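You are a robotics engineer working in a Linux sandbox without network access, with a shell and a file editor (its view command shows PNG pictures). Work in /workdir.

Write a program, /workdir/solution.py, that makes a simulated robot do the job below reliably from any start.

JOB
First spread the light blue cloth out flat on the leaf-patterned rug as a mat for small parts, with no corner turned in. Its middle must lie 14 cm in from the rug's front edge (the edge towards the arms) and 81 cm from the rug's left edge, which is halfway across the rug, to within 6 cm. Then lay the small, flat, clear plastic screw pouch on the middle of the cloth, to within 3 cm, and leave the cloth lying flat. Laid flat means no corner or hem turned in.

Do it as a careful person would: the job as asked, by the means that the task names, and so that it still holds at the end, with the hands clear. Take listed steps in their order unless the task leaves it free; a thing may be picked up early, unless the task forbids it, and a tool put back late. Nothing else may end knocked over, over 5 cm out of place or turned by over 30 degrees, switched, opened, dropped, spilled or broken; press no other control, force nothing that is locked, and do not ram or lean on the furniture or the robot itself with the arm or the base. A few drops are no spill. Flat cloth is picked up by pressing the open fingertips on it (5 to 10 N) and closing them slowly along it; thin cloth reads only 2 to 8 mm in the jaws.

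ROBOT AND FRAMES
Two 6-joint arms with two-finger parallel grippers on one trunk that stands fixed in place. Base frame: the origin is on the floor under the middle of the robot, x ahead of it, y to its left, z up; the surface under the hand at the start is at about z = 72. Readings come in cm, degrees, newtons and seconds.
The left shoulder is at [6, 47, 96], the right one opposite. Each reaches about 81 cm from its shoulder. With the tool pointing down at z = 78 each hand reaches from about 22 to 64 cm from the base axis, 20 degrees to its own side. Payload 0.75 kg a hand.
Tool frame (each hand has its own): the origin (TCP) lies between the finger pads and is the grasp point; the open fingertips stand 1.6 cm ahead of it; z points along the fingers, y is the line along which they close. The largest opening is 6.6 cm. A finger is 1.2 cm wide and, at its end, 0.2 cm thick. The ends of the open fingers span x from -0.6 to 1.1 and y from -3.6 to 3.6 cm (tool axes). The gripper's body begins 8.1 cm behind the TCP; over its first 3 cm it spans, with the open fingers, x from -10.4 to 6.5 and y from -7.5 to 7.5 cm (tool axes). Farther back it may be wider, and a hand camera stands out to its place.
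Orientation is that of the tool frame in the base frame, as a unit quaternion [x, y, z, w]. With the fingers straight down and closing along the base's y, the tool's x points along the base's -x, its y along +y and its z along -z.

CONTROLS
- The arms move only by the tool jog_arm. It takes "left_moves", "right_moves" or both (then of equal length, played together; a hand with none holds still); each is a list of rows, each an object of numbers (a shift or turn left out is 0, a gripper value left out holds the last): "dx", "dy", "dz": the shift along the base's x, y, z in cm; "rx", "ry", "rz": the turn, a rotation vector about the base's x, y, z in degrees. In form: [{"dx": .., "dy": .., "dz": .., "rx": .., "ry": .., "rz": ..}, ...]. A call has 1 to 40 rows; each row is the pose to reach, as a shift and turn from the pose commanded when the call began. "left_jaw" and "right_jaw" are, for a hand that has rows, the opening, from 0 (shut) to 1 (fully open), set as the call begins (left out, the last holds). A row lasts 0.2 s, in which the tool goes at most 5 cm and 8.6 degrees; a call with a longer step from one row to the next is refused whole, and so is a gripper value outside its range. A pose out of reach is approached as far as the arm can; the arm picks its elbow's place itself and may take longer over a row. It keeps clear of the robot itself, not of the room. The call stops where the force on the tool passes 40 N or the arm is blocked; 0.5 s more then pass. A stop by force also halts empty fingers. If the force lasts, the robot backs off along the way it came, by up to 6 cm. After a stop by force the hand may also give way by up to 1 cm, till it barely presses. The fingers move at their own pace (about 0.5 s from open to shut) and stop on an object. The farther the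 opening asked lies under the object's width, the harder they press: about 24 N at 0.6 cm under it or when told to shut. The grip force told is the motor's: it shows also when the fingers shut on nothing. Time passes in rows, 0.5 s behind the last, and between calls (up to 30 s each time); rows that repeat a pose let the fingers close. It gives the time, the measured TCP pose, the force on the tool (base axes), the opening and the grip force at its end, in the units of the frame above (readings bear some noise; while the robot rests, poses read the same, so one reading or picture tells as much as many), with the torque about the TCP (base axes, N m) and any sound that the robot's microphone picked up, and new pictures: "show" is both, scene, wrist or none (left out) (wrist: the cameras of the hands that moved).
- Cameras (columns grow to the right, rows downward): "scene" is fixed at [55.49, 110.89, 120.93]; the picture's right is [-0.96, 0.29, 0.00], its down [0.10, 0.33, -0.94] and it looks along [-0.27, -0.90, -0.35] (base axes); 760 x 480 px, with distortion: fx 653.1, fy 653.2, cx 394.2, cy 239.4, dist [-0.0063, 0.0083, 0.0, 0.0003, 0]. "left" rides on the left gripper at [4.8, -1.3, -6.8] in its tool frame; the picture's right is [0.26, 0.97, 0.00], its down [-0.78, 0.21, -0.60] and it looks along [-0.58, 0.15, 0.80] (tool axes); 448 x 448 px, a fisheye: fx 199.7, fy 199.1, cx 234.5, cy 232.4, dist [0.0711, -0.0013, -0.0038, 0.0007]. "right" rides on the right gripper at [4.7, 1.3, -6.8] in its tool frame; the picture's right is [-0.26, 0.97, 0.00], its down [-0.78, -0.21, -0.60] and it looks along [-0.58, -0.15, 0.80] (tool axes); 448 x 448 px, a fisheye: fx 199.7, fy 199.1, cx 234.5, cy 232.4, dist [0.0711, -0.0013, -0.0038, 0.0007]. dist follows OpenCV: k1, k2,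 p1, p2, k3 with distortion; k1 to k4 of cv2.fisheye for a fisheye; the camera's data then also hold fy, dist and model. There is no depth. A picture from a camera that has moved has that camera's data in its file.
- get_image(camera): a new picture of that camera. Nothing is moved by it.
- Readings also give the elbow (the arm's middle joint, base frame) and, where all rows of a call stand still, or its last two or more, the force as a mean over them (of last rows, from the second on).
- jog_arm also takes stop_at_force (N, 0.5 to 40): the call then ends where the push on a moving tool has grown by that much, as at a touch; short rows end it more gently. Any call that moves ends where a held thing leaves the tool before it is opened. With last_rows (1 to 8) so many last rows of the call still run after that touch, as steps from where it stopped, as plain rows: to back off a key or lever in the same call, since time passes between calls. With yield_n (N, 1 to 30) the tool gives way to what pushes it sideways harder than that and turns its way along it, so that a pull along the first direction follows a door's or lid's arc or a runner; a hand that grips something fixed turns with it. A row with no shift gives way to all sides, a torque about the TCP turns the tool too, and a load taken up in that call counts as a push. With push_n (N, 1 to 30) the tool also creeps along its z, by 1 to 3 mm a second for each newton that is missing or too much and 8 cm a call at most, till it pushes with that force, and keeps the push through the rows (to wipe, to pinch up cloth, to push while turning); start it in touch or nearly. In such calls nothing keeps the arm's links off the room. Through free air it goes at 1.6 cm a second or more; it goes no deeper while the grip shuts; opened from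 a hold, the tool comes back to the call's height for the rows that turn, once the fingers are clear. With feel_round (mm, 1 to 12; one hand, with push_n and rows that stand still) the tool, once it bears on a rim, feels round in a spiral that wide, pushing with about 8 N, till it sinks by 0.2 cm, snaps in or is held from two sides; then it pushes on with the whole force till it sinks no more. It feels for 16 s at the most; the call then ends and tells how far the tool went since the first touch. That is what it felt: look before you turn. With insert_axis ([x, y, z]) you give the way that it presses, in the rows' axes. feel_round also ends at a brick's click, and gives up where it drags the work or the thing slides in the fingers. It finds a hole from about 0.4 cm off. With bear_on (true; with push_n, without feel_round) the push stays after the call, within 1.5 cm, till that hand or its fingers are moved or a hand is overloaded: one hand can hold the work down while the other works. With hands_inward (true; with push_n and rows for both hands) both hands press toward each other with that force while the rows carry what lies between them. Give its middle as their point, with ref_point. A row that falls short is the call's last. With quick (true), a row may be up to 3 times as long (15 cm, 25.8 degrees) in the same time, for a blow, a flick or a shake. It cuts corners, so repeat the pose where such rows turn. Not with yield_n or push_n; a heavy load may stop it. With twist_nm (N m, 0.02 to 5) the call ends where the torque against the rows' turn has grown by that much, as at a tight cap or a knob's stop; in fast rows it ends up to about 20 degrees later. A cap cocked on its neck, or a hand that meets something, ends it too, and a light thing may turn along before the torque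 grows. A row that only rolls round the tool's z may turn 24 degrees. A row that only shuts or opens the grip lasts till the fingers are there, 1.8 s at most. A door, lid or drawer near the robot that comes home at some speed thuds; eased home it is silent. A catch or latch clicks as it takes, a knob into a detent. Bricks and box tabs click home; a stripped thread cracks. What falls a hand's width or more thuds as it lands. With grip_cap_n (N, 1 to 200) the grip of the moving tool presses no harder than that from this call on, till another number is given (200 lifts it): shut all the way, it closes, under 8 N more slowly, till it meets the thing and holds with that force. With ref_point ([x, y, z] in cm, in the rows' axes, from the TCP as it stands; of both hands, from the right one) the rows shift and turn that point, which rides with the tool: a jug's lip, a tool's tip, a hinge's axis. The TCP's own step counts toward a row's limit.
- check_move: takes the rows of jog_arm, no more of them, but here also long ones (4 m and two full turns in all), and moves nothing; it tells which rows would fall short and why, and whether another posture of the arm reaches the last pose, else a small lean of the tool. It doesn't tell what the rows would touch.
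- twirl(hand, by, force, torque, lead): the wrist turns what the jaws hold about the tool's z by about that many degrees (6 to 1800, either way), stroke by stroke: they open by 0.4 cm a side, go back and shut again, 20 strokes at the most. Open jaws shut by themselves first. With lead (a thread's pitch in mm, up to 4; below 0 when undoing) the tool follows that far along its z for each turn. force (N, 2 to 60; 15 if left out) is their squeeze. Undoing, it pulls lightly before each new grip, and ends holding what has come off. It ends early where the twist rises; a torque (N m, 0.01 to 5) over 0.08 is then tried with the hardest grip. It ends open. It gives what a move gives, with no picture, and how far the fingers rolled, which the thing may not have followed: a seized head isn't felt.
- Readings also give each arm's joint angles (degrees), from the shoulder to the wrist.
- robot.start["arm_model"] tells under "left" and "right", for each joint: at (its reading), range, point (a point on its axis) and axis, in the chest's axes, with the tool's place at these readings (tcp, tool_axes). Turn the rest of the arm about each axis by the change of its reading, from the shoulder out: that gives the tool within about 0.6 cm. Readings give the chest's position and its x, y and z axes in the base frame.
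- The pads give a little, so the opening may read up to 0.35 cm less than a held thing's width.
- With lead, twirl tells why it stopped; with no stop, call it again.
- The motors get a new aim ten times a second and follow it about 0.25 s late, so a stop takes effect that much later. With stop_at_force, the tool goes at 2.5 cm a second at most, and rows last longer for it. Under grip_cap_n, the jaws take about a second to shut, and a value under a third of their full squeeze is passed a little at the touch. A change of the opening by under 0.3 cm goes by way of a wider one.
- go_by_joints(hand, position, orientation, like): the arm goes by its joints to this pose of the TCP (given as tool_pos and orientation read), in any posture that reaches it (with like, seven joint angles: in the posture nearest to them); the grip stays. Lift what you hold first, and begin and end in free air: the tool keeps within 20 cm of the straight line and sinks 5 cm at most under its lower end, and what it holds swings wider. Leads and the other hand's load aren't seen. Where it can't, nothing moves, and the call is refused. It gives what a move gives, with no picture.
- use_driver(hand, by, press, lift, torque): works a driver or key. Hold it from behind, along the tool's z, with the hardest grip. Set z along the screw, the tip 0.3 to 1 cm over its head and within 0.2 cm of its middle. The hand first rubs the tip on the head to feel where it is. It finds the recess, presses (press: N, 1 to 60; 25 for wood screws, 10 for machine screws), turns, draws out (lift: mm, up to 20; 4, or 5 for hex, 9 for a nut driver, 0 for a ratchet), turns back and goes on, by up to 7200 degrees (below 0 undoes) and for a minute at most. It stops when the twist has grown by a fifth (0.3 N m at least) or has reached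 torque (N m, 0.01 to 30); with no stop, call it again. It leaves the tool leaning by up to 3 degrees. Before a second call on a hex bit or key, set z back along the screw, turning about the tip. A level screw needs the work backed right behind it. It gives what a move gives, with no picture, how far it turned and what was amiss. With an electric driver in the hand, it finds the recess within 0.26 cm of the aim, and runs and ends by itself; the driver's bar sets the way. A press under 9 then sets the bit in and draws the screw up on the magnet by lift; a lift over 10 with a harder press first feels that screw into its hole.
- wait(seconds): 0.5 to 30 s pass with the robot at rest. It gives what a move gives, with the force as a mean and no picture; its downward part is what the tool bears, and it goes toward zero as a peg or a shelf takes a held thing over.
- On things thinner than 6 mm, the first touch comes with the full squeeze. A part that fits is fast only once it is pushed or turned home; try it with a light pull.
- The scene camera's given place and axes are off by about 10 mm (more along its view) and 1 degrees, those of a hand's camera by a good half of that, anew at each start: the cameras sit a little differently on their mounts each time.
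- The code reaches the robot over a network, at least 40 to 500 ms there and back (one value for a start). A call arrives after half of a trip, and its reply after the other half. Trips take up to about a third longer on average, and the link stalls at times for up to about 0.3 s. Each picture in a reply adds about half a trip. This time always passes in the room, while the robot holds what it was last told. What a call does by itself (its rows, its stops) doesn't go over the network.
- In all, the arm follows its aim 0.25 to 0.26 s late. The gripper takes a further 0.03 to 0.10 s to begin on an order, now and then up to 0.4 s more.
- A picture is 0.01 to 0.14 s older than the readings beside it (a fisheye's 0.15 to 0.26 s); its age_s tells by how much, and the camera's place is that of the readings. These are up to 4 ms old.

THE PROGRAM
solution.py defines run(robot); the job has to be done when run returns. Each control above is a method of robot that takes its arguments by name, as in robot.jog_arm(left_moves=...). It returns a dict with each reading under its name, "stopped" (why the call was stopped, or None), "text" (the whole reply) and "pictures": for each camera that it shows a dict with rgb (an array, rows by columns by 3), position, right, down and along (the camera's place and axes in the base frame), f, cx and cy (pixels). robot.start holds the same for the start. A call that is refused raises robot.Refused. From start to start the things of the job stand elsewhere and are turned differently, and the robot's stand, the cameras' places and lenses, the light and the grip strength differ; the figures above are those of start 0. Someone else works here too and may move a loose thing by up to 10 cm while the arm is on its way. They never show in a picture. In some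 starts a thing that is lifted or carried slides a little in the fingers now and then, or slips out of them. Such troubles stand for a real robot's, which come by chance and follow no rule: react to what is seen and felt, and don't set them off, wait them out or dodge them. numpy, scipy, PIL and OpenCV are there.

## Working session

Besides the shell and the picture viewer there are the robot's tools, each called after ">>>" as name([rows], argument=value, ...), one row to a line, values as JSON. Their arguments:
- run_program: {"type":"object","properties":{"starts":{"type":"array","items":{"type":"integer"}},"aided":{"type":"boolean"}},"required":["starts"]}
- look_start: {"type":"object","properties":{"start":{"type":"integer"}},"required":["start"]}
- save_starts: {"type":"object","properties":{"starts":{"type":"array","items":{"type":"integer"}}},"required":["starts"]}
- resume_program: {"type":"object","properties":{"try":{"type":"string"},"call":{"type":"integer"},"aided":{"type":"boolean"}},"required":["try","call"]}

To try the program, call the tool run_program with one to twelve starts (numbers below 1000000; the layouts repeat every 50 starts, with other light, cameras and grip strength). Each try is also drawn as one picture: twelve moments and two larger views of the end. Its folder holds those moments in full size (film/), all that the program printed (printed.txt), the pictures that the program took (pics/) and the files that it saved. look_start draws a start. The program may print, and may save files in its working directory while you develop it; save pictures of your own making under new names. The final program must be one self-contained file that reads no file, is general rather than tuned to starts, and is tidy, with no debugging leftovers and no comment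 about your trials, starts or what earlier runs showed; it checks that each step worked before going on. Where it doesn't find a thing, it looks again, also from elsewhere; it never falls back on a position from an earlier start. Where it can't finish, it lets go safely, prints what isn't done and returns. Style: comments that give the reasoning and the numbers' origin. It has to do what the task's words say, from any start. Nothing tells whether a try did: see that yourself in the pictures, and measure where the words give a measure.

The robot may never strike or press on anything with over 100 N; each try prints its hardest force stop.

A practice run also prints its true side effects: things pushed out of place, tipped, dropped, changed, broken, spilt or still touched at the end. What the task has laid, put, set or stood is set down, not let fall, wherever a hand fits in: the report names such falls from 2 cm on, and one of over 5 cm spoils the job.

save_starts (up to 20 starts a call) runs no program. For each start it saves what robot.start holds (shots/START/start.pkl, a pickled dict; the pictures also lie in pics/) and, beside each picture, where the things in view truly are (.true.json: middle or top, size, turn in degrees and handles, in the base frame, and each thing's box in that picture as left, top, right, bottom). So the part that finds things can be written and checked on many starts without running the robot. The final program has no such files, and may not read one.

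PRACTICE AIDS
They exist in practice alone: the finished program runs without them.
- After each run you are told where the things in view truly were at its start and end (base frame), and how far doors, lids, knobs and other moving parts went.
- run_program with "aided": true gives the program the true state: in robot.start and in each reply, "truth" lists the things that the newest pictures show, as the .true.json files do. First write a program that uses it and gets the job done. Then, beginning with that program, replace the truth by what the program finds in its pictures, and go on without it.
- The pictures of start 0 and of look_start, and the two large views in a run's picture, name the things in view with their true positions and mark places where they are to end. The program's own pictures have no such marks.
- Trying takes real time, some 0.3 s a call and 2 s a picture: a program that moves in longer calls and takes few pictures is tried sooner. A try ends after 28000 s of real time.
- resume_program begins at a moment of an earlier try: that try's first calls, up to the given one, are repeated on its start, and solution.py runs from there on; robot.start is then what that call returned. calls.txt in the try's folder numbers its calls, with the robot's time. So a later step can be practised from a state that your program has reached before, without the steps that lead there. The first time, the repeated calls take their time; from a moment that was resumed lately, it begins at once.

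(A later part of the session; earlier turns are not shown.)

```bash
cd /workdir && cat build.sh && wc -l src/*.py && cat src/a_core.py src/b_calib.py
```

```text
#!/bin/bash
# final build: sources without the development notes
cat src/*.py | python3 -c "
import sys,re
s=sys.stdin.read()
s=s.replace('def note(*words):\n    print(*words)\n\n\n','')
s=re.sub(r'(?m)^ *note\(.*\n','',s)
open('final.py','w').write(s)"
python3 -m pyflakes final.py 2>&1; awk 'length>120{print FILENAME": "FNR": "length}' final.py; wc -l final.py
  392 src/a_core.py
   98 src/b_calib.py
   66 src/c_rug.py
   68 src/d_cloth.py
   49 src/e_pouch.py
  589 src/f_job.py
 1262 total
"""Spread the light blue cloth on the rug, and lay the screw pouch on its middle.

The right arm does the work, guided by its own camera:

1. It looks at the rug from several poses. The pattern, seen again and again, gives the errors of
   the arm's readings; the rug's edges give the place for the cloth.
2. It turns the cloth till a corner points at the rug, pinches that corner and draws the cloth up
   the rug's edge. Raised by a finger's breadth only, the cloth trails behind, spread as it lay.
3. It strokes the corner down, slides the cloth the rest of the way, and smooths it if need be.
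4. It takes the pouch by its two sides and sets it down on the cloth's middle.

Each step is checked in a picture or in the readings, and done again if it has not worked.
Units are cm, degrees and newtons; places are in the base frame.
"""
import math

import cv2
import numpy as np
from scipy.optimize import least_squares
from scipy.spatial.transform import Rotation

# Heights in cm. The task gives the bench as about 72; the calibration ties the arm to that plane.
BENCH_Z = 72.0
RUG_Z = BENCH_Z + 0.4
TIP_AHEAD = 1.6          # fingertips ahead of the TCP (task)
TIP_MIDDLE = np.array([0.25, 0.0, TIP_AHEAD])    # the ends span x from -0.6 to 1.1 (task)
TIP_HALF_WIDTH = 0.55    # a finger is 1.2 wide, a little less at its very end
FULL_OPENING = 6.6       # largest opening (task)
DOWN = np.diag([-1.0, 1.0, -1.0])
UP = np.array([0.0, 0.0, 1.0])


class Unfinished(Exception):
    """The job cannot be taken further; the text says what is missing."""


def note(*words):
    print(*words)


def turn(rotvec_deg):
    return cv2.Rodrigues(np.radians(np.asarray(rotvec_deg, float)))[0]


def rotvec(matrix):
    return np.degrees(Rotation.from_matrix(matrix).as_rotvec())


def attitude(yaw=0.0, lean=0.0):
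    """Tool axes: fingers down, tipped forward by lean about their closing line, then turned by yaw.

    Both fingertips thus stay at one height, whatever the two angles are.
    """
    return turn([0, 0, yaw]) @ turn([0, -lean, 0]) @ DOWN


def dip(axes):
    """How far the corner of a leaning fingertip lies under its middle."""
    return TIP_HALF_WIDTH * abs(axes[2, 0])


def heading(deg):
    return np.stack([np.cos(np.radians(deg)), np.sin(np.radians(deg))], -1)


def bearing(vector):
    return np.degrees(np.arctan2(vector[..., 1], vector[..., 0]))


def wrap(deg, period=360.0):
    return (deg + period / 2) % period - period / 2


# ---------------------------------------------------------------- the arm's geometry

class Kinematics:
    """The arm's model, and the errors between what the motors read and where the hand is."""

    # Joint zeros (6, degrees), shoulder and elbow sag with reach (2, degrees), shift of the whole
    # arm (3, cm), turn (3, degrees) and shift (3, cm) of the camera on its mount. The spreads
    # follow the task's figures: several degrees in the wrist, about half a cm at the camera.
    SPREAD = np.array([3, 1, 1, 6, 2, 4, 2, 2, 1, 1, 1.5, 0.6, 0.6, 0.6, 0.5, 0.5, 0.5], float)

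    def __init__(self, start, side):
        model = start['arm_model'][side]
        self.used = [j for j, axis in enumerate(model['axis']) if np.any(axis)]
        chest, axes = np.array(start['chest position']), np.array(start['chest axes']).T
        self.at = np.array(model['at'])[self.used]
        self.limits = np.array(model['range'])[self.used]
        self.points = chest + np.array(model['point'])[self.used] @ axes.T
        self.axes = np.array(model['axis'])[self.used] @ axes.T
        self.tcp = chest + axes @ model['tcp']
        self.tool = Rotation.from_matrix(axes @ np.array(model['tool_axes']).T).as_matrix()
        self.shoulder = self.points[1]
        self.errors = np.zeros(len(self.SPREAD))

    def forward(self, joints):
        place, axes = self.tcp, self.tool
        for j in reversed(range(len(joints))):
            spin = turn(self.axes[j] * (joints[j] - self.at[j]))
            place, axes = self.points[j] + spin @ (place - self.points[j]), spin @ axes
        return place, axes

    def true_forward(self, joints, errors=None):
        errors = self.errors if errors is None else errors
        stretch = np.linalg.norm((self.forward(joints)[0] - self.shoulder)[:2]) / 45 - 1
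        real = joints + errors[:6]
        real[1:3] += errors[6:8] * stretch
        place, axes = self.forward(real)
        return place + errors[8:11], axes

    def correction(self, joints, errors=None):
        """Turn and shift that take anything read on the hand to where it truly is."""
        (read, read_axes), (true, true_axes) = self.forward(joints), self.true_forward(joints, errors)
        spin = true_axes @ read_axes.T
        return spin, true - spin @ read

    def solve(self, place, axes, seed):
        """Joint readings at which the hand truly has this pose, and by how much they miss it."""
        def miss(joints):
            got, got_axes = self.true_forward(joints)
            return np.r_[got - place, 0.3 * rotvec(got_axes @ axes.T)]
        low, high = self.limits.T
        fit = least_squares(miss, np.clip(seed, low + 0.5, high - 0.5), bounds=(low, high), xtol=1e-5, max_nfev=30)
        return fit.x, float(np.linalg.norm(fit.fun))


# ---------------------------------------------------------------- pictures

class Sheet:
    """A patch of a level plane seen from above: rows run along x, columns along y."""

    def __init__(self, low, high, z, cell):
        self.low, self.z, self.cell = np.array(low, float), z, cell
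        x, y = np.meshgrid(np.arange(low[0], high[0], cell), np.arange(low[1], high[1], cell), indexing='ij')
        self.points = np.stack([x, y, np.full_like(x, z)], -1)

    def place(self, column_row):
        return self.low + np.asarray(column_row, float)[..., ::-1] * self.cell

    def pixel(self, xy):
        return ((np.asarray(xy, float) - self.low) / self.cell)[..., ::-1]


class View:
    """One picture of the hand's fisheye camera, with the arm's state when it was taken."""

    def __init__(self, picture, joints, opening, arm):
        self.picture, self.joints, self.opening, self.arm = picture, joints, opening, arm
        self.rgb = np.asarray(picture['rgb'])
        self.read_place = np.array(picture['position'], float)
        self.read_axes = np.array([picture['right'], picture['down'], picture['along']], float).T
        self.focal = np.array([picture['f'], picture['fy']])
        self.middle = np.array([picture['cx'], picture['cy']])
        self.update()

    def pose(self, errors):
        spin, shift = self.arm.model.correction(self.joints, errors)
        place = self.read_place + self.read_axes @ errors[14:17]
        return spin @ place + shift, spin @ self.read_axes @ turn(errors[11:14])

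    def update(self):
        self.place, self.axes = self.pose(self.arm.model.errors)
        self.clear = self._clear_pixels()

    def _stretch(self, angle):
        return np.polyval(np.r_[self.picture['dist'][::-1], 1.0], angle * angle)

    def lens(self, local):
        """Pixels of points given in the camera's own axes."""
        side = np.hypot(local[..., 0], local[..., 1])
        angle = np.minimum(np.arctan2(side, local[..., 2]), 1.6)
        scale = angle * self._stretch(angle) / np.maximum(side, 1e-9)
        return self.middle + self.focal * local[..., :2] * scale[..., None]

    def project(self, points):
        return self.lens((np.asarray(points, float) - self.place) @ self.axes)

    def rays(self, pixels):
        """Unit directions, in the camera's own axes, of these pixels."""
        flat = (np.asarray(pixels, float) - self.middle) / self.focal
        radius = np.maximum(np.linalg.norm(flat, axis=-1), 1e-9)
        angle = radius
        for _ in range(10):
            angle = radius / self._stretch(angle)
        return np.concatenate([flat * (np.sin(angle) / radius)[..., None], np.cos(angle)[..., None]], -1)

    def tool_pixels(self, points, errors=None):
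        """Pixels of points given in the tool's frame."""
        errors = self.arm.model.errors if errors is None else errors
        local = (np.asarray(points, float) - self.arm.camera_place) @ self.arm.camera_axes
        return self.lens((local - errors[14:17]) @ turn(errors[11:14]))

    def _clear_pixels(self):
        """Pixels inside the lens's circle that the fingers do not hide."""
        clear = np.zeros(self.rgb.shape[:2], np.uint8)
        cv2.circle(clear, tuple(int(v) for v in self.middle), int(1.18 * self.focal[0]), 1, -1)
        clear[[0, -1]] = clear[:, [0, -1]] = 0
        # A finger is a wedge that widens from its tip; its place is unsure till the mount is known.
        slack = 0.2 if self.arm.calibrated else 0.8
        for sign in (-1, 1):
            for z in np.arange(TIP_AHEAD + slack, -6.5, -0.2):
                back = max(TIP_AHEAD - z, 0)
                wide = TIP_HALF_WIDTH + 0.2 * back + slack
                inner, outer = self.opening / 2 - slack, self.opening / 2 + 0.2 + 0.62 * back + slack
                rim = [(TIP_MIDDLE[0] + x, sign * y, z) for x in (-wide, 0, wide) for y in np.linspace(inner, outer, 4)]
                cv2.fillConvexPoly(clear, cv2.convexHull(self.tool_pixels(rim).astype(np.int32)), 0)
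        return clear

    def sample(self, points):
        """Colours at these points of the room (a 2-D array of them), and which are in sight."""
        pixels = self.project(points).astype(np.float32)
        colours = cv2.remap(self.rgb.astype(np.float32), pixels, None, cv2.INTER_LINEAR)
        return colours, cv2.remap(self.clear, pixels, None, cv2.INTER_NEAREST) > 0


# ---------------------------------------------------------------- moving

class Arm:
    """One arm, moved and read in true base coordinates."""

    def __init__(self, robot, side):
        self.robot, self.side, self.reply = robot, side, robot.start
        self.model = Kinematics(robot.start, side)
        self.calibrated = False
        self.aim = self.read_pose()
        picture, (place, axes) = robot.start['pictures'][side], self.aim
        self.camera_place = (np.array(picture['position']) - place) @ axes
        self.camera_axes = axes.T @ np.array([picture['right'], picture['down'], picture['along']]).T

    def reading(self, name):
        return self.reply[f'{self.side}_{name}']

    def joints(self):
        return np.array(self.reading('joint angles'), float)[self.model.used]

    def opening(self):
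        return self.reading('width')

    def read_pose(self):
        return np.array(self.reading('tool_pos'), float), Rotation.from_quat(self.reading('orientation')).as_matrix()

    def tips(self):
        """True place of the point midway between the fingertips, and the tool's true axes."""
        spin, shift = self.model.correction(self.joints())
        place, axes = self.read_pose()
        return spin @ (place + axes @ TIP_MIDDLE) + shift, spin @ axes

    def look(self):
        picture = self.robot.get_image(camera=self.side)['pictures'][self.side]
        return View(picture, self.joints(), self.opening(), self)

    def reaches(self, tips, axes, margin=1.0):
        """Whether the arm gets there with margin cm to spare, for the model's error and the sag."""
        away = np.asarray(tips, float) - self.model.shoulder
        place = tips + margin * away / np.linalg.norm(away) - axes @ TIP_MIDDLE
        return self.model.solve(place, axes, self.joints())[1] < 0.05

    def order(self, tips, axes):
        """The pose to command so that the fingertips truly come to this one."""
        joints, _ = self.model.solve(tips - axes @ TIP_MIDDLE, axes, self.joints())
        spin, shift = self.model.correction(joints)
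        return spin.T @ (tips - axes @ TIP_MIDDLE - shift), spin.T @ axes

    def play(self, poses, **options):
        """Command these poses, a row each. Returns why the arm stopped early, or None.

        Rows count from the last command, which no reading tells, so it is kept in self.aim.
        """
        if 'jaw' in options:
            options[f'{self.side}_jaw'] = float(np.clip(options.pop('jaw') / FULL_OPENING, 0, 1))
        for first in range(0, len(poses), 40):
            part = poses[first:first + 40]
            rows = [dict(zip(('dx', 'dy', 'dz', 'rx', 'ry', 'rz'),
                             map(float, np.r_[place - self.aim[0], rotvec(axes @ self.aim[1].T)])))
                    for place, axes in part]
            self.reply = self.robot.jog_arm(**{f'{self.side}_moves': rows}, **options)
            if self.reply['stopped']:
                self.aim = self.read_pose()
                return self.reply['stopped']
            if 'as far as' in self.reply['text']:
                self.regain_aim()
                return 'out of reach'
            self.aim = part[-1]
        return None

    def regain_aim(self):
        """After a row fell short the command is unknown; an absolute one makes it known again."""
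        self.aim = self.read_pose()
        try:
            self.reply = self.robot.go_by_joints(
                hand=self.side, position=list(self.reading('tool_pos')),
                orientation=list(self.reading('orientation')), like=list(self.reading('joint angles')))
        except self.robot.Refused:
            pass    # the reading is then the best guess, good to the joints' friction

    def glide(self, goals, step=3.0, rest=1, **options):
        """Command these poses with straight lines between them, step cm a row, then rest rows."""
        poses, (place, axes) = [], self.aim
        for goal, goal_axes in goals:
            swing = rotvec(goal_axes @ axes.T)
            count = max(1, math.ceil(np.linalg.norm(goal - place) / step),
                        math.ceil(np.linalg.norm(swing) / min(8.0, 4 * step)))
            poses += [(place + (goal - place) * k / count, turn(swing * k / count) @ axes)
                      for k in range(1, count + 1)]
            place, axes = goal, goal_axes
        return self.play(poses + poses[-1:] * rest, **options)

    def follow(self, path, **options):
        """Take the fingertips through these true poses."""
        return self.glide([self.order(np.asarray(tips, float), axes) for tips, axes in path], **options)

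    def go(self, tips, axes, **options):
        return self.follow([(tips, axes)], **options)

    def nudge(self, shift, step=0.5, **options):
        return self.glide([(self.aim[0] + shift, self.aim[1])], step=step, **options)

    def sweep(self, path):
        """Take the fingertips through these level shifts and attitudes, with the push they have now."""
        tips, axes = self.tips()
        lag = self.aim[0] - self.order(tips, axes)[0]
        poses = [self.order(np.r_[tips[:2] + shift, self.lowest() + dip(axes)], axes) for shift, axes in path]
        return self.glide([(place + lag, axes) for place, axes in poses], step=0.4)

    def centre(self, xy, within):
        """Work off what the joints' friction has left of the way to this place, at one height."""
        for _ in range(4):
            miss = xy - self.tips()[0][:2]
            if np.linalg.norm(miss) < within or self.nudge(np.r_[miss, 0]):
                break

    def give(self):
        """cm by which the soft joints give per newton: 0.014 at 21 cm from the shoulder, 0.15 at 69."""
        return (np.linalg.norm((self.aim[0] - self.model.shoulder)[:2]) / 175) ** 2

    def sag(self, xy):
        """How far under its command the hand will hang after a level move to xy.

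        While the arm stretches out the shoulder sinks and its friction holds the hand up; else
        that friction, worth some 22 N, has to be overcome by the command.
        """
        now, then = (np.linalg.norm(place - self.model.shoulder[:2]) for place in (self.tips()[0][:2], xy))
        return 0.4 if then > now + 1 else 22 * self.give()

    def press(self, force, surface):
        """Lower the fingertips on to a surface of about this height till they bear that force.

        The push shows as a rise of the force read over the friction read at first, or as a command
        that the hand no longer follows, of which friction explains up to 10 N. Returns whether
        the fingertips have met something at that height.
        """
        friction, fine = self.reading('ft_force')[2], np.clip(4 * self.give(), 0.08, 0.4)
        held_back, stops = 0.0, 0
        for _ in range(30):
            before = self.lowest()
            step = max(fine, min((before - surface - 0.3) / 2, 0.6))
            stopped = self.nudge(-step * UP)
            held_back = 0 if stopped else max(held_back + step - (before - self.lowest()), 0)
            borne = max(self.reading('ft_force')[2] - friction, held_back / self.give() - 10)
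            if self.lowest() < surface + 0.6 and (stopped or borne > force):
                return True
            # A single stop in free air can be friction alone, near full stretch.
            stops += bool(stopped)
            if stops > 1 or borne > 25 or self.lowest() < surface - 1.0:
                break
        return False

    def lowest(self):
        """Height of the fingertips' lowest corner."""
        tips, axes = self.tips()
        return tips[2] - dip(axes)

    def rise(self, height):
        """Lift the fingertips by turning the shoulder alone.

        In a straight rise the light wrist moves before the shoulder has overcome its friction, and
        the fingertips scrape backwards.
        """
        hinge = turn(UP * (self.joints()[0] - self.model.at[0])) @ self.model.axes[1]
        goal = self.tips()[0][2] + height
        for _ in range(3):
            missing, lever = goal - self.tips()[0][2], self.aim[0] - self.model.shoulder
            if missing < 0.3:
                break
            # Nothing rises till the motor has turned from pushing to pulling with some 8 N.
            missing += max(self.reading('ft_force')[2] + 8, 0) * 1.3 * self.give()
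            spin = turn(hinge * math.degrees(missing / np.cross(hinge, lever)[2]))
            self.glide([(self.model.shoulder + spin @ lever, spin @ self.aim[1])], step=0.5)

    def set_jaw(self, opening, rows=2, **options):
        return self.play([self.aim] * rows, jaw=opening, **options)


# ---------------------------------------------------------------- calibration

def pattern_marks(view, sheet):
    """Marks of the rug's pattern in a view: places on the sheet, descriptors and rays."""
    colours, seen = view.sample(sheet.points)
    # Brightness relative to the surroundings does not change with the arm's shadow.
    level = np.log(colours[..., :2].mean(-1) + 8)
    weight = seen.astype(np.float32)
    around = cv2.GaussianBlur(level * weight, (0, 0), 12) / (cv2.GaussianBlur(weight, (0, 0), 12) + 1e-6)
    grey = np.clip(128 + 200 * (level - around) * weight, 0, 255).astype(np.uint8)
    # At a flat angle of sight the pattern is smeared and upright things pass for pattern.
    steep = np.linalg.norm(sheet.points[..., :2] - view.place[:2], axis=-1) < 3 * (view.place[2] - sheet.z)
    sift = cv2.SIFT_create(nfeatures=900, contrastThreshold=0.02)
    keys = sift.detect(grey, cv2.erode((seen & steep).astype(np.uint8), np.ones((11, 11))))
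    keys = [cv2.KeyPoint(*pt, size, 0, 0, octave) for pt, size, octave in {(k.pt, k.size, k.octave) for k in keys}]
    if len(keys) < 10:
        return None
    keys, descriptors = sift.compute(grey, keys)
    places = sheet.place([k.pt for k in keys])
    return places, descriptors, view.rays(view.project(np.c_[places, np.full(len(places), sheet.z)]))


def pattern_pairs(views, sheet, reach):
    """(view, view, rays, rays) of marks seen twice, at most reach cm apart by the present model."""
    marks, pairs = [pattern_marks(view, sheet) for view in views], []
    for i, one in enumerate(marks):
        for j, other in enumerate(marks[:i]):
            if one is None or other is None:
                continue
            matches = cv2.BFMatcher(crossCheck=True).match(one[1], other[1])
            a, b = np.array([(m.queryIdx, m.trainIdx) for m in matches]).T
            near = np.linalg.norm(one[0][a] - other[0][b], axis=1) < reach
            a, b = a[near], b[near]
            if len(a) < 10:
                continue
            warp, agree = cv2.estimateAffine2D(one[0][a].astype(np.float32), other[0][b].astype(np.float32),
                                               ransacReprojThreshold=0.3)
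            if warp is not None and agree.sum() >= 10:
                keep = np.flatnonzero(agree)
                keep = keep[::1 + len(keep) // 40]
                pairs.append((i, j, one[2][a[keep]], other[2][b[keep]]))
    return pairs


def tip_corner(view, sign):
    """In the tool's frame: the corner of a fingertip that stands out farthest in the picture."""
    return TIP_MIDDLE + [TIP_HALF_WIDTH, sign * (view.opening / 2 + 0.1), 0]


def find_tip(view, sign):
    """Pixel of that corner, where the black finger stands against something lighter; else None."""
    corner = tip_corner(view, sign)
    guess, body, across = view.tool_pixels([corner, corner + [-0.5, sign * 0.5, -2.5], corner + [1, 0, 0]])
    outward = (across - guess) / np.linalg.norm(across - guess) + (guess - body) / np.linalg.norm(guess - body)
    half, zoom = 30, 4           # 30 px are three times the mount's stated error
    patch = cv2.getRectSubPix(view.rgb.max(-1), (2 * half, 2 * half), tuple(map(float, guess)))
    patch = cv2.resize(cv2.GaussianBlur(patch.astype(np.float32), (0, 0), 0.7), None, fx=zoom, fy=zoom)
    dark, light = np.percentile(patch, [4, 50])
    if light < 1.7 * dark + 10:
        return None
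    _, parts, stats, _ = cv2.connectedComponentsWithStats((patch < dark + 0.45 * (light - dark)).astype(np.uint8))
    rows, columns = np.nonzero(parts == 1 + np.argmax(stats[1:, cv2.CC_STAT_AREA]))
    offsets = (np.c_[columns, rows] + 0.5) / zoom - half
    best = offsets[np.argmax(offsets @ outward)]
    return guess + best if np.abs(best).max() < half - 3 else None


def fit_errors(model, views, pairs, tips):
    """Fit the arm's errors so that all views agree on the rug's plane and on the fingertips.

    Returns the median disagreement in pixels.
    """
    def misses(errors):
        poses, out = [view.pose(errors) for view in views], []
        for i, j, *both in pairs:
            spots, blur = [], 0
            for (place, axes), rays in zip((poses[i], poses[j]), both):
                rays = rays @ axes.T
                fall = np.maximum(-rays[:, 2], 0.1)
                length = (place[2] - RUG_Z) / fall
                spots.append(place[:2] + rays[:, :2] * length[:, None])
                blur = blur + length / np.sqrt(fall) / views[i].focal[0]
            out.append(((spots[0] - spots[1]) / blur[:, None]).ravel())
        # A fingertip counts for many marks, as nothing else ties the camera to the fingers as well.
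        out += [4 * (view.tool_pixels(tip_corner(view, sign), errors) - pixel) for view, sign, pixel in tips]
        return np.concatenate(out)

    def cost(errors):
        miss = misses(errors)
        # The root of a soft absolute value, so that false matches pull little.
        return np.r_[miss / (1 + miss * miss / 4) ** 0.25, 3 * errors / model.SPREAD]

    model.errors = least_squares(cost, model.errors, x_scale=model.SPREAD, max_nfev=25).x
    for view in views:
        view.update()
    return float(np.median(np.abs(misses(model.errors))))
```

```bash
cd /workdir && cat src/c_rug.py src/d_cloth.py
```

```text
# ---------------------------------------------------------------- the rug

class Edge:
    """The rug's front edge: a point on it, and the ways along it to the left and into the rug."""

    def __init__(self, points):
        slope, offset = np.polyfit(points[:, 1], points[:, 0], 1)
        self.origin = np.array([offset, 0.0])
        self.left = np.array([slope, 1.0]) / math.hypot(slope, 1)
        self.inward = np.array([self.left[1], -self.left[0]])

    def place(self, along, inward):
        return self.origin + np.multiply.outer(along, self.left) + np.multiply.outer(inward, self.inward)

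    def along(self, xy):
        return (np.asarray(xy)[..., :2] - self.origin) @ self.left

    def depth(self, xy):
        return (np.asarray(xy)[..., :2] - self.origin) @ self.inward

    def height(self, xy):
        return RUG_Z if self.depth(xy) > 0 else BENCH_Z


def find_edge(views):
    """The longest straight line where the white bench gives way to the dark rug; None if none."""
    points = []
    for view in views:
        sheet = Sheet((20, view.place[1] - 40), (85, view.place[1] + 40), RUG_Z, 0.2)
        colours, seen = view.sample(sheet.points)
        # In blue the cloth is about as bright as the bench, and the rug darkest.
        level = np.log(cv2.blur(colours[..., 2], (5, 1)) + 8)
        seen = cv2.erode(seen.astype(np.uint8), np.ones((11, 5))) > 0
        step = (level[:-4] - level[4:]) * seen[2:-2]
        for column in range(0, step.shape[1], 5):
            row = np.argmax(step[:, column])
            if step[row, column] > 0.6:      # a shadow's edge is far softer than that over 0.8 cm
                points.append(sheet.points[row + 2, column, :2])
    if len(points) < 20:
        return None
    points, best, random = np.array(points), None, np.random.default_rng(0)
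    for _ in range(300):
        two = points[random.choice(len(points), 2, replace=False)]
        run = np.abs(two[0] - two[1])
        if run[1] > max(8, 2 * run[0]):
            near = np.abs(Edge(two).depth(points)) < 0.6
            if best is None or near.sum() > best.sum():
                best = near
    return Edge(points[best]) if best is not None and best.sum() >= 20 else None


def find_rug_end(view, edge, sign):
    """How far along the front edge its dark hem ends, to the left (1) or right (-1); else None."""
    along = edge.along(view.place) + sign * np.arange(10, 90, 0.2)
    inward = np.arange(-3.0, 1.6, 0.15)
    xy = edge.place(*np.meshgrid(along, inward, indexing='ij'))
    colours, seen = view.sample(np.dstack([xy, np.full(xy.shape[:2], RUG_Z)]))
    blue, seen = colours[..., 2], seen.all(1)
    hem = blue[:, inward > -1].min(1) < 0.65 * (blue[:, inward < -1.2].max(1) + 1)
    for k in range(25, len(along) - 8):
        # Five cm of hem, then a stretch of bare bench, all in plain sight.
        if seen[k - 25:k + 8].all() and hem[k - 25:k].all() and not hem[k:k + 8].any():
            return float(along[k])
    return None


# ---------------------------------------------------------------- seeing the cloth

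CLOTH_SIDE, CLOTH_THICKNESS = 14.7, 0.2      # as measured in pictures and by touch
CLOTH_BLUE = 0.17        # its blueness is 0.3 or more; the bench's under 0.1, the rug's under 0


def blueness(colours):
    return (colours[..., 2] - colours[..., 0]) / (colours[..., 2] + colours[..., 0] + 10)


class Cloth:
    """The cloth's outline on the table, with its corners in counterclockwise order."""

    def __init__(self, outline, whole):
        self.outline, self.whole = outline.astype(np.float32), whole
        moments = cv2.moments(self.outline)
        self.area = moments['m00']
        self.middle = np.array([moments['m10'], moments['m01']]) / self.area
        box = cv2.boxPoints(cv2.minAreaRect(self.outline))
        box = box[np.argsort([bearing(corner - self.middle) for corner in box])]
        self.corners = np.array([outline[np.argmax(outline @ (corner - box.mean(0)))] for corner in box])
        # A ripple or a flap shortens a side; a turned-in corner also leaves its rectangle's corner bare.
        self.shortfall = CLOTH_SIDE - np.linalg.norm(np.roll(self.corners, -1, 0) - self.corners, axis=1).min()
        self.bare = np.array([-self.inside(corner) for corner in box])

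    def inside(self, xy):
        """How far this place lies inside the outline; below 0 outside it."""
        return cv2.pointPolygonTest(self.outline, tuple(map(float, xy)), True)

    def still_there(self, view, xy, z):
        """Whether, round xy, this view shows blue where the outline says; a 2 cm shift spoils that."""
        sheet = Sheet(xy - 7, xy + 7, z, 0.2)
        colours, seen = view.sample(sheet.points)
        expected = cv2.fillPoly(np.zeros(seen.shape, np.uint8), [sheet.pixel(self.outline).round().astype(np.int32)], 1)
        agree = (blueness(colours) > CLOTH_BLUE) == (expected > 0)
        note('agree', agree[seen].mean())
        return agree[seen].sum() > 0.8 * seen.sum()


def find_cloth(view, z, near=None):
    """The light blue patch of a cloth's size in this view, taken to lie at height z; else None."""
    middle, span = (view.place[:2], 45) if near is None else (near, 24)
    sheet = Sheet(middle - span, middle + span, z, 0.1)
    colours, seen = view.sample(sheet.points)
    blue = blueness(cv2.GaussianBlur(colours, (0, 0), 1.5))
    mask = cv2.morphologyEx(((blue > CLOTH_BLUE) & seen).astype(np.uint8), cv2.MORPH_OPEN, np.ones((3, 3)))
    count, parts, stats, _ = cv2.connectedComponentsWithStats(mask)
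    # Blur widens that patch on a dark ground and narrows it on a light one: the true hem is where
    # the excess of blue has come half of its way.
    excess, rim = cv2.GaussianBlur(colours[..., 2] - colours[..., 0], (0, 0), 1), np.ones((7, 7))
    past_half = 2 * excess > cv2.dilate(excess, rim, iterations=2) + cv2.erode(excess, rim, iterations=2)
    best, best_score = None, 0
    for part in range(1, count):
        area = stats[part, cv2.CC_STAT_AREA] * sheet.cell ** 2
        if not 40 < area < 400:
            continue
        patch = (parts == part).astype(np.uint8)
        sharp = (cv2.erode(patch, rim) | cv2.dilate(patch, rim) & past_half).astype(np.uint8)
        outline = max(cv2.findContours(sharp, cv2.RETR_EXTERNAL, cv2.CHAIN_APPROX_NONE)[0], key=len)
        cloth = Cloth(sheet.place(outline[:, 0]), bool(seen[cv2.dilate(patch, np.ones((5, 5))) > 0].all()))
        # Other blue things on the bench are a deeper blue, or broken up by labels and prints.
        plain = area > 0.8 * cloth.area and np.median(blue[patch > 0]) < 0.55
        score = area * np.median(colours[patch > 0, 1])
        if plain and score > best_score:
            best, best_score = cloth, score
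    return best
```

```bash
cd /workdir && cat src/e_pouch.py
```

```text
# ---------------------------------------------------------------- seeing the pouch

POUCH_LENGTH, POUCH_WIDTH, POUCH_THICKNESS = 5.6, 4.8, 0.5     # as measured in pictures
POUCH_RADIUS = math.hypot(POUCH_LENGTH, POUCH_WIDTH) / 2


class Pouch:
    """A rectangle round a patch of film: its middle, its two sides, the bearing of the longer."""

    def __init__(self, outline):
        outline = outline.astype(np.float32)
        box = cv2.boxPoints(cv2.minAreaRect(outline))
        short, long = sorted((box[1] - box[0], box[2] - box[1]), key=np.linalg.norm)
        self.middle, self.yaw = box.mean(0).astype(float), wrap(bearing(long), 180)
        self.length, self.width = np.linalg.norm(long), np.linalg.norm(short)
        fill = cv2.contourArea(outline) / max(self.length * self.width, 1e-6)
        self.misfit = (abs(self.length - POUCH_LENGTH) + abs(self.width - POUCH_WIDTH)
                       + 10 * max(0.85 - fill, 0))


def bench_white(views, edge):
    """The bench's colour before the rug in this light, as the logarithms of red, green and blue."""
    levels = []
    for view in views:
        xy = edge.place(*np.meshgrid(edge.along(view.place) + np.arange(-20, 20, 0.3), np.arange(-12, -2, 0.3)))
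        colours, seen = view.sample(np.dstack([xy, np.full(xy.shape[:2], BENCH_Z)]))
        levels.append(np.log(colours[seen & (colours.max(-1) < 245) & (blueness(colours) < 0.1)] + 4))
    levels = np.concatenate(levels)
    return np.median(levels[:, 0]) + np.median(levels - levels[:, :1], axis=0)


def find_pouch(view, middle, span, z, white, misfit=1.5):
    """The patch of film within span cm of middle that has the pouch's shape to misfit cm; else None."""
    sheet = Sheet(middle - span, middle + span, z + POUCH_THICKNESS / 2, 0.1)
    colours, seen = view.sample(sheet.points)
    colours = cv2.GaussianBlur(colours, (0, 0), 1.5)
    red, green, blue = np.moveaxis(np.log(colours + 4) - white, -1, 0)
    # On any ground the film is a cool grey: against red, its green is at least 7 % and its blue
    # 8 to 26 % above the bench's, which no shadow changes. The rug is darker and has less blue
    # than the bench; the cloth has 80 % more. The limits lie halfway between.
    film = (green - red > 0.033) & (blue - red > 0.04) & (blue - red < 0.5) & (green > -1.1)
    mask = (film & seen & (colours.max(-1) < 245)).astype(np.uint8)
    # The opening takes off the thin seam of that colour which blur puts round the cloth.
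    mask = cv2.morphologyEx(mask, cv2.MORPH_OPEN, cv2.getStructuringElement(cv2.MORPH_ELLIPSE, (9, 9)))
    found = [Pouch(sheet.place(outline[:, 0])) for outline in
             cv2.findContours(mask, cv2.RETR_EXTERNAL, cv2.CHAIN_APPROX_NONE)[0] if len(outline) > 100]
    return min((pouch for pouch in found if pouch.misfit < misfit), key=lambda pouch: pouch.misfit, default=None)
```

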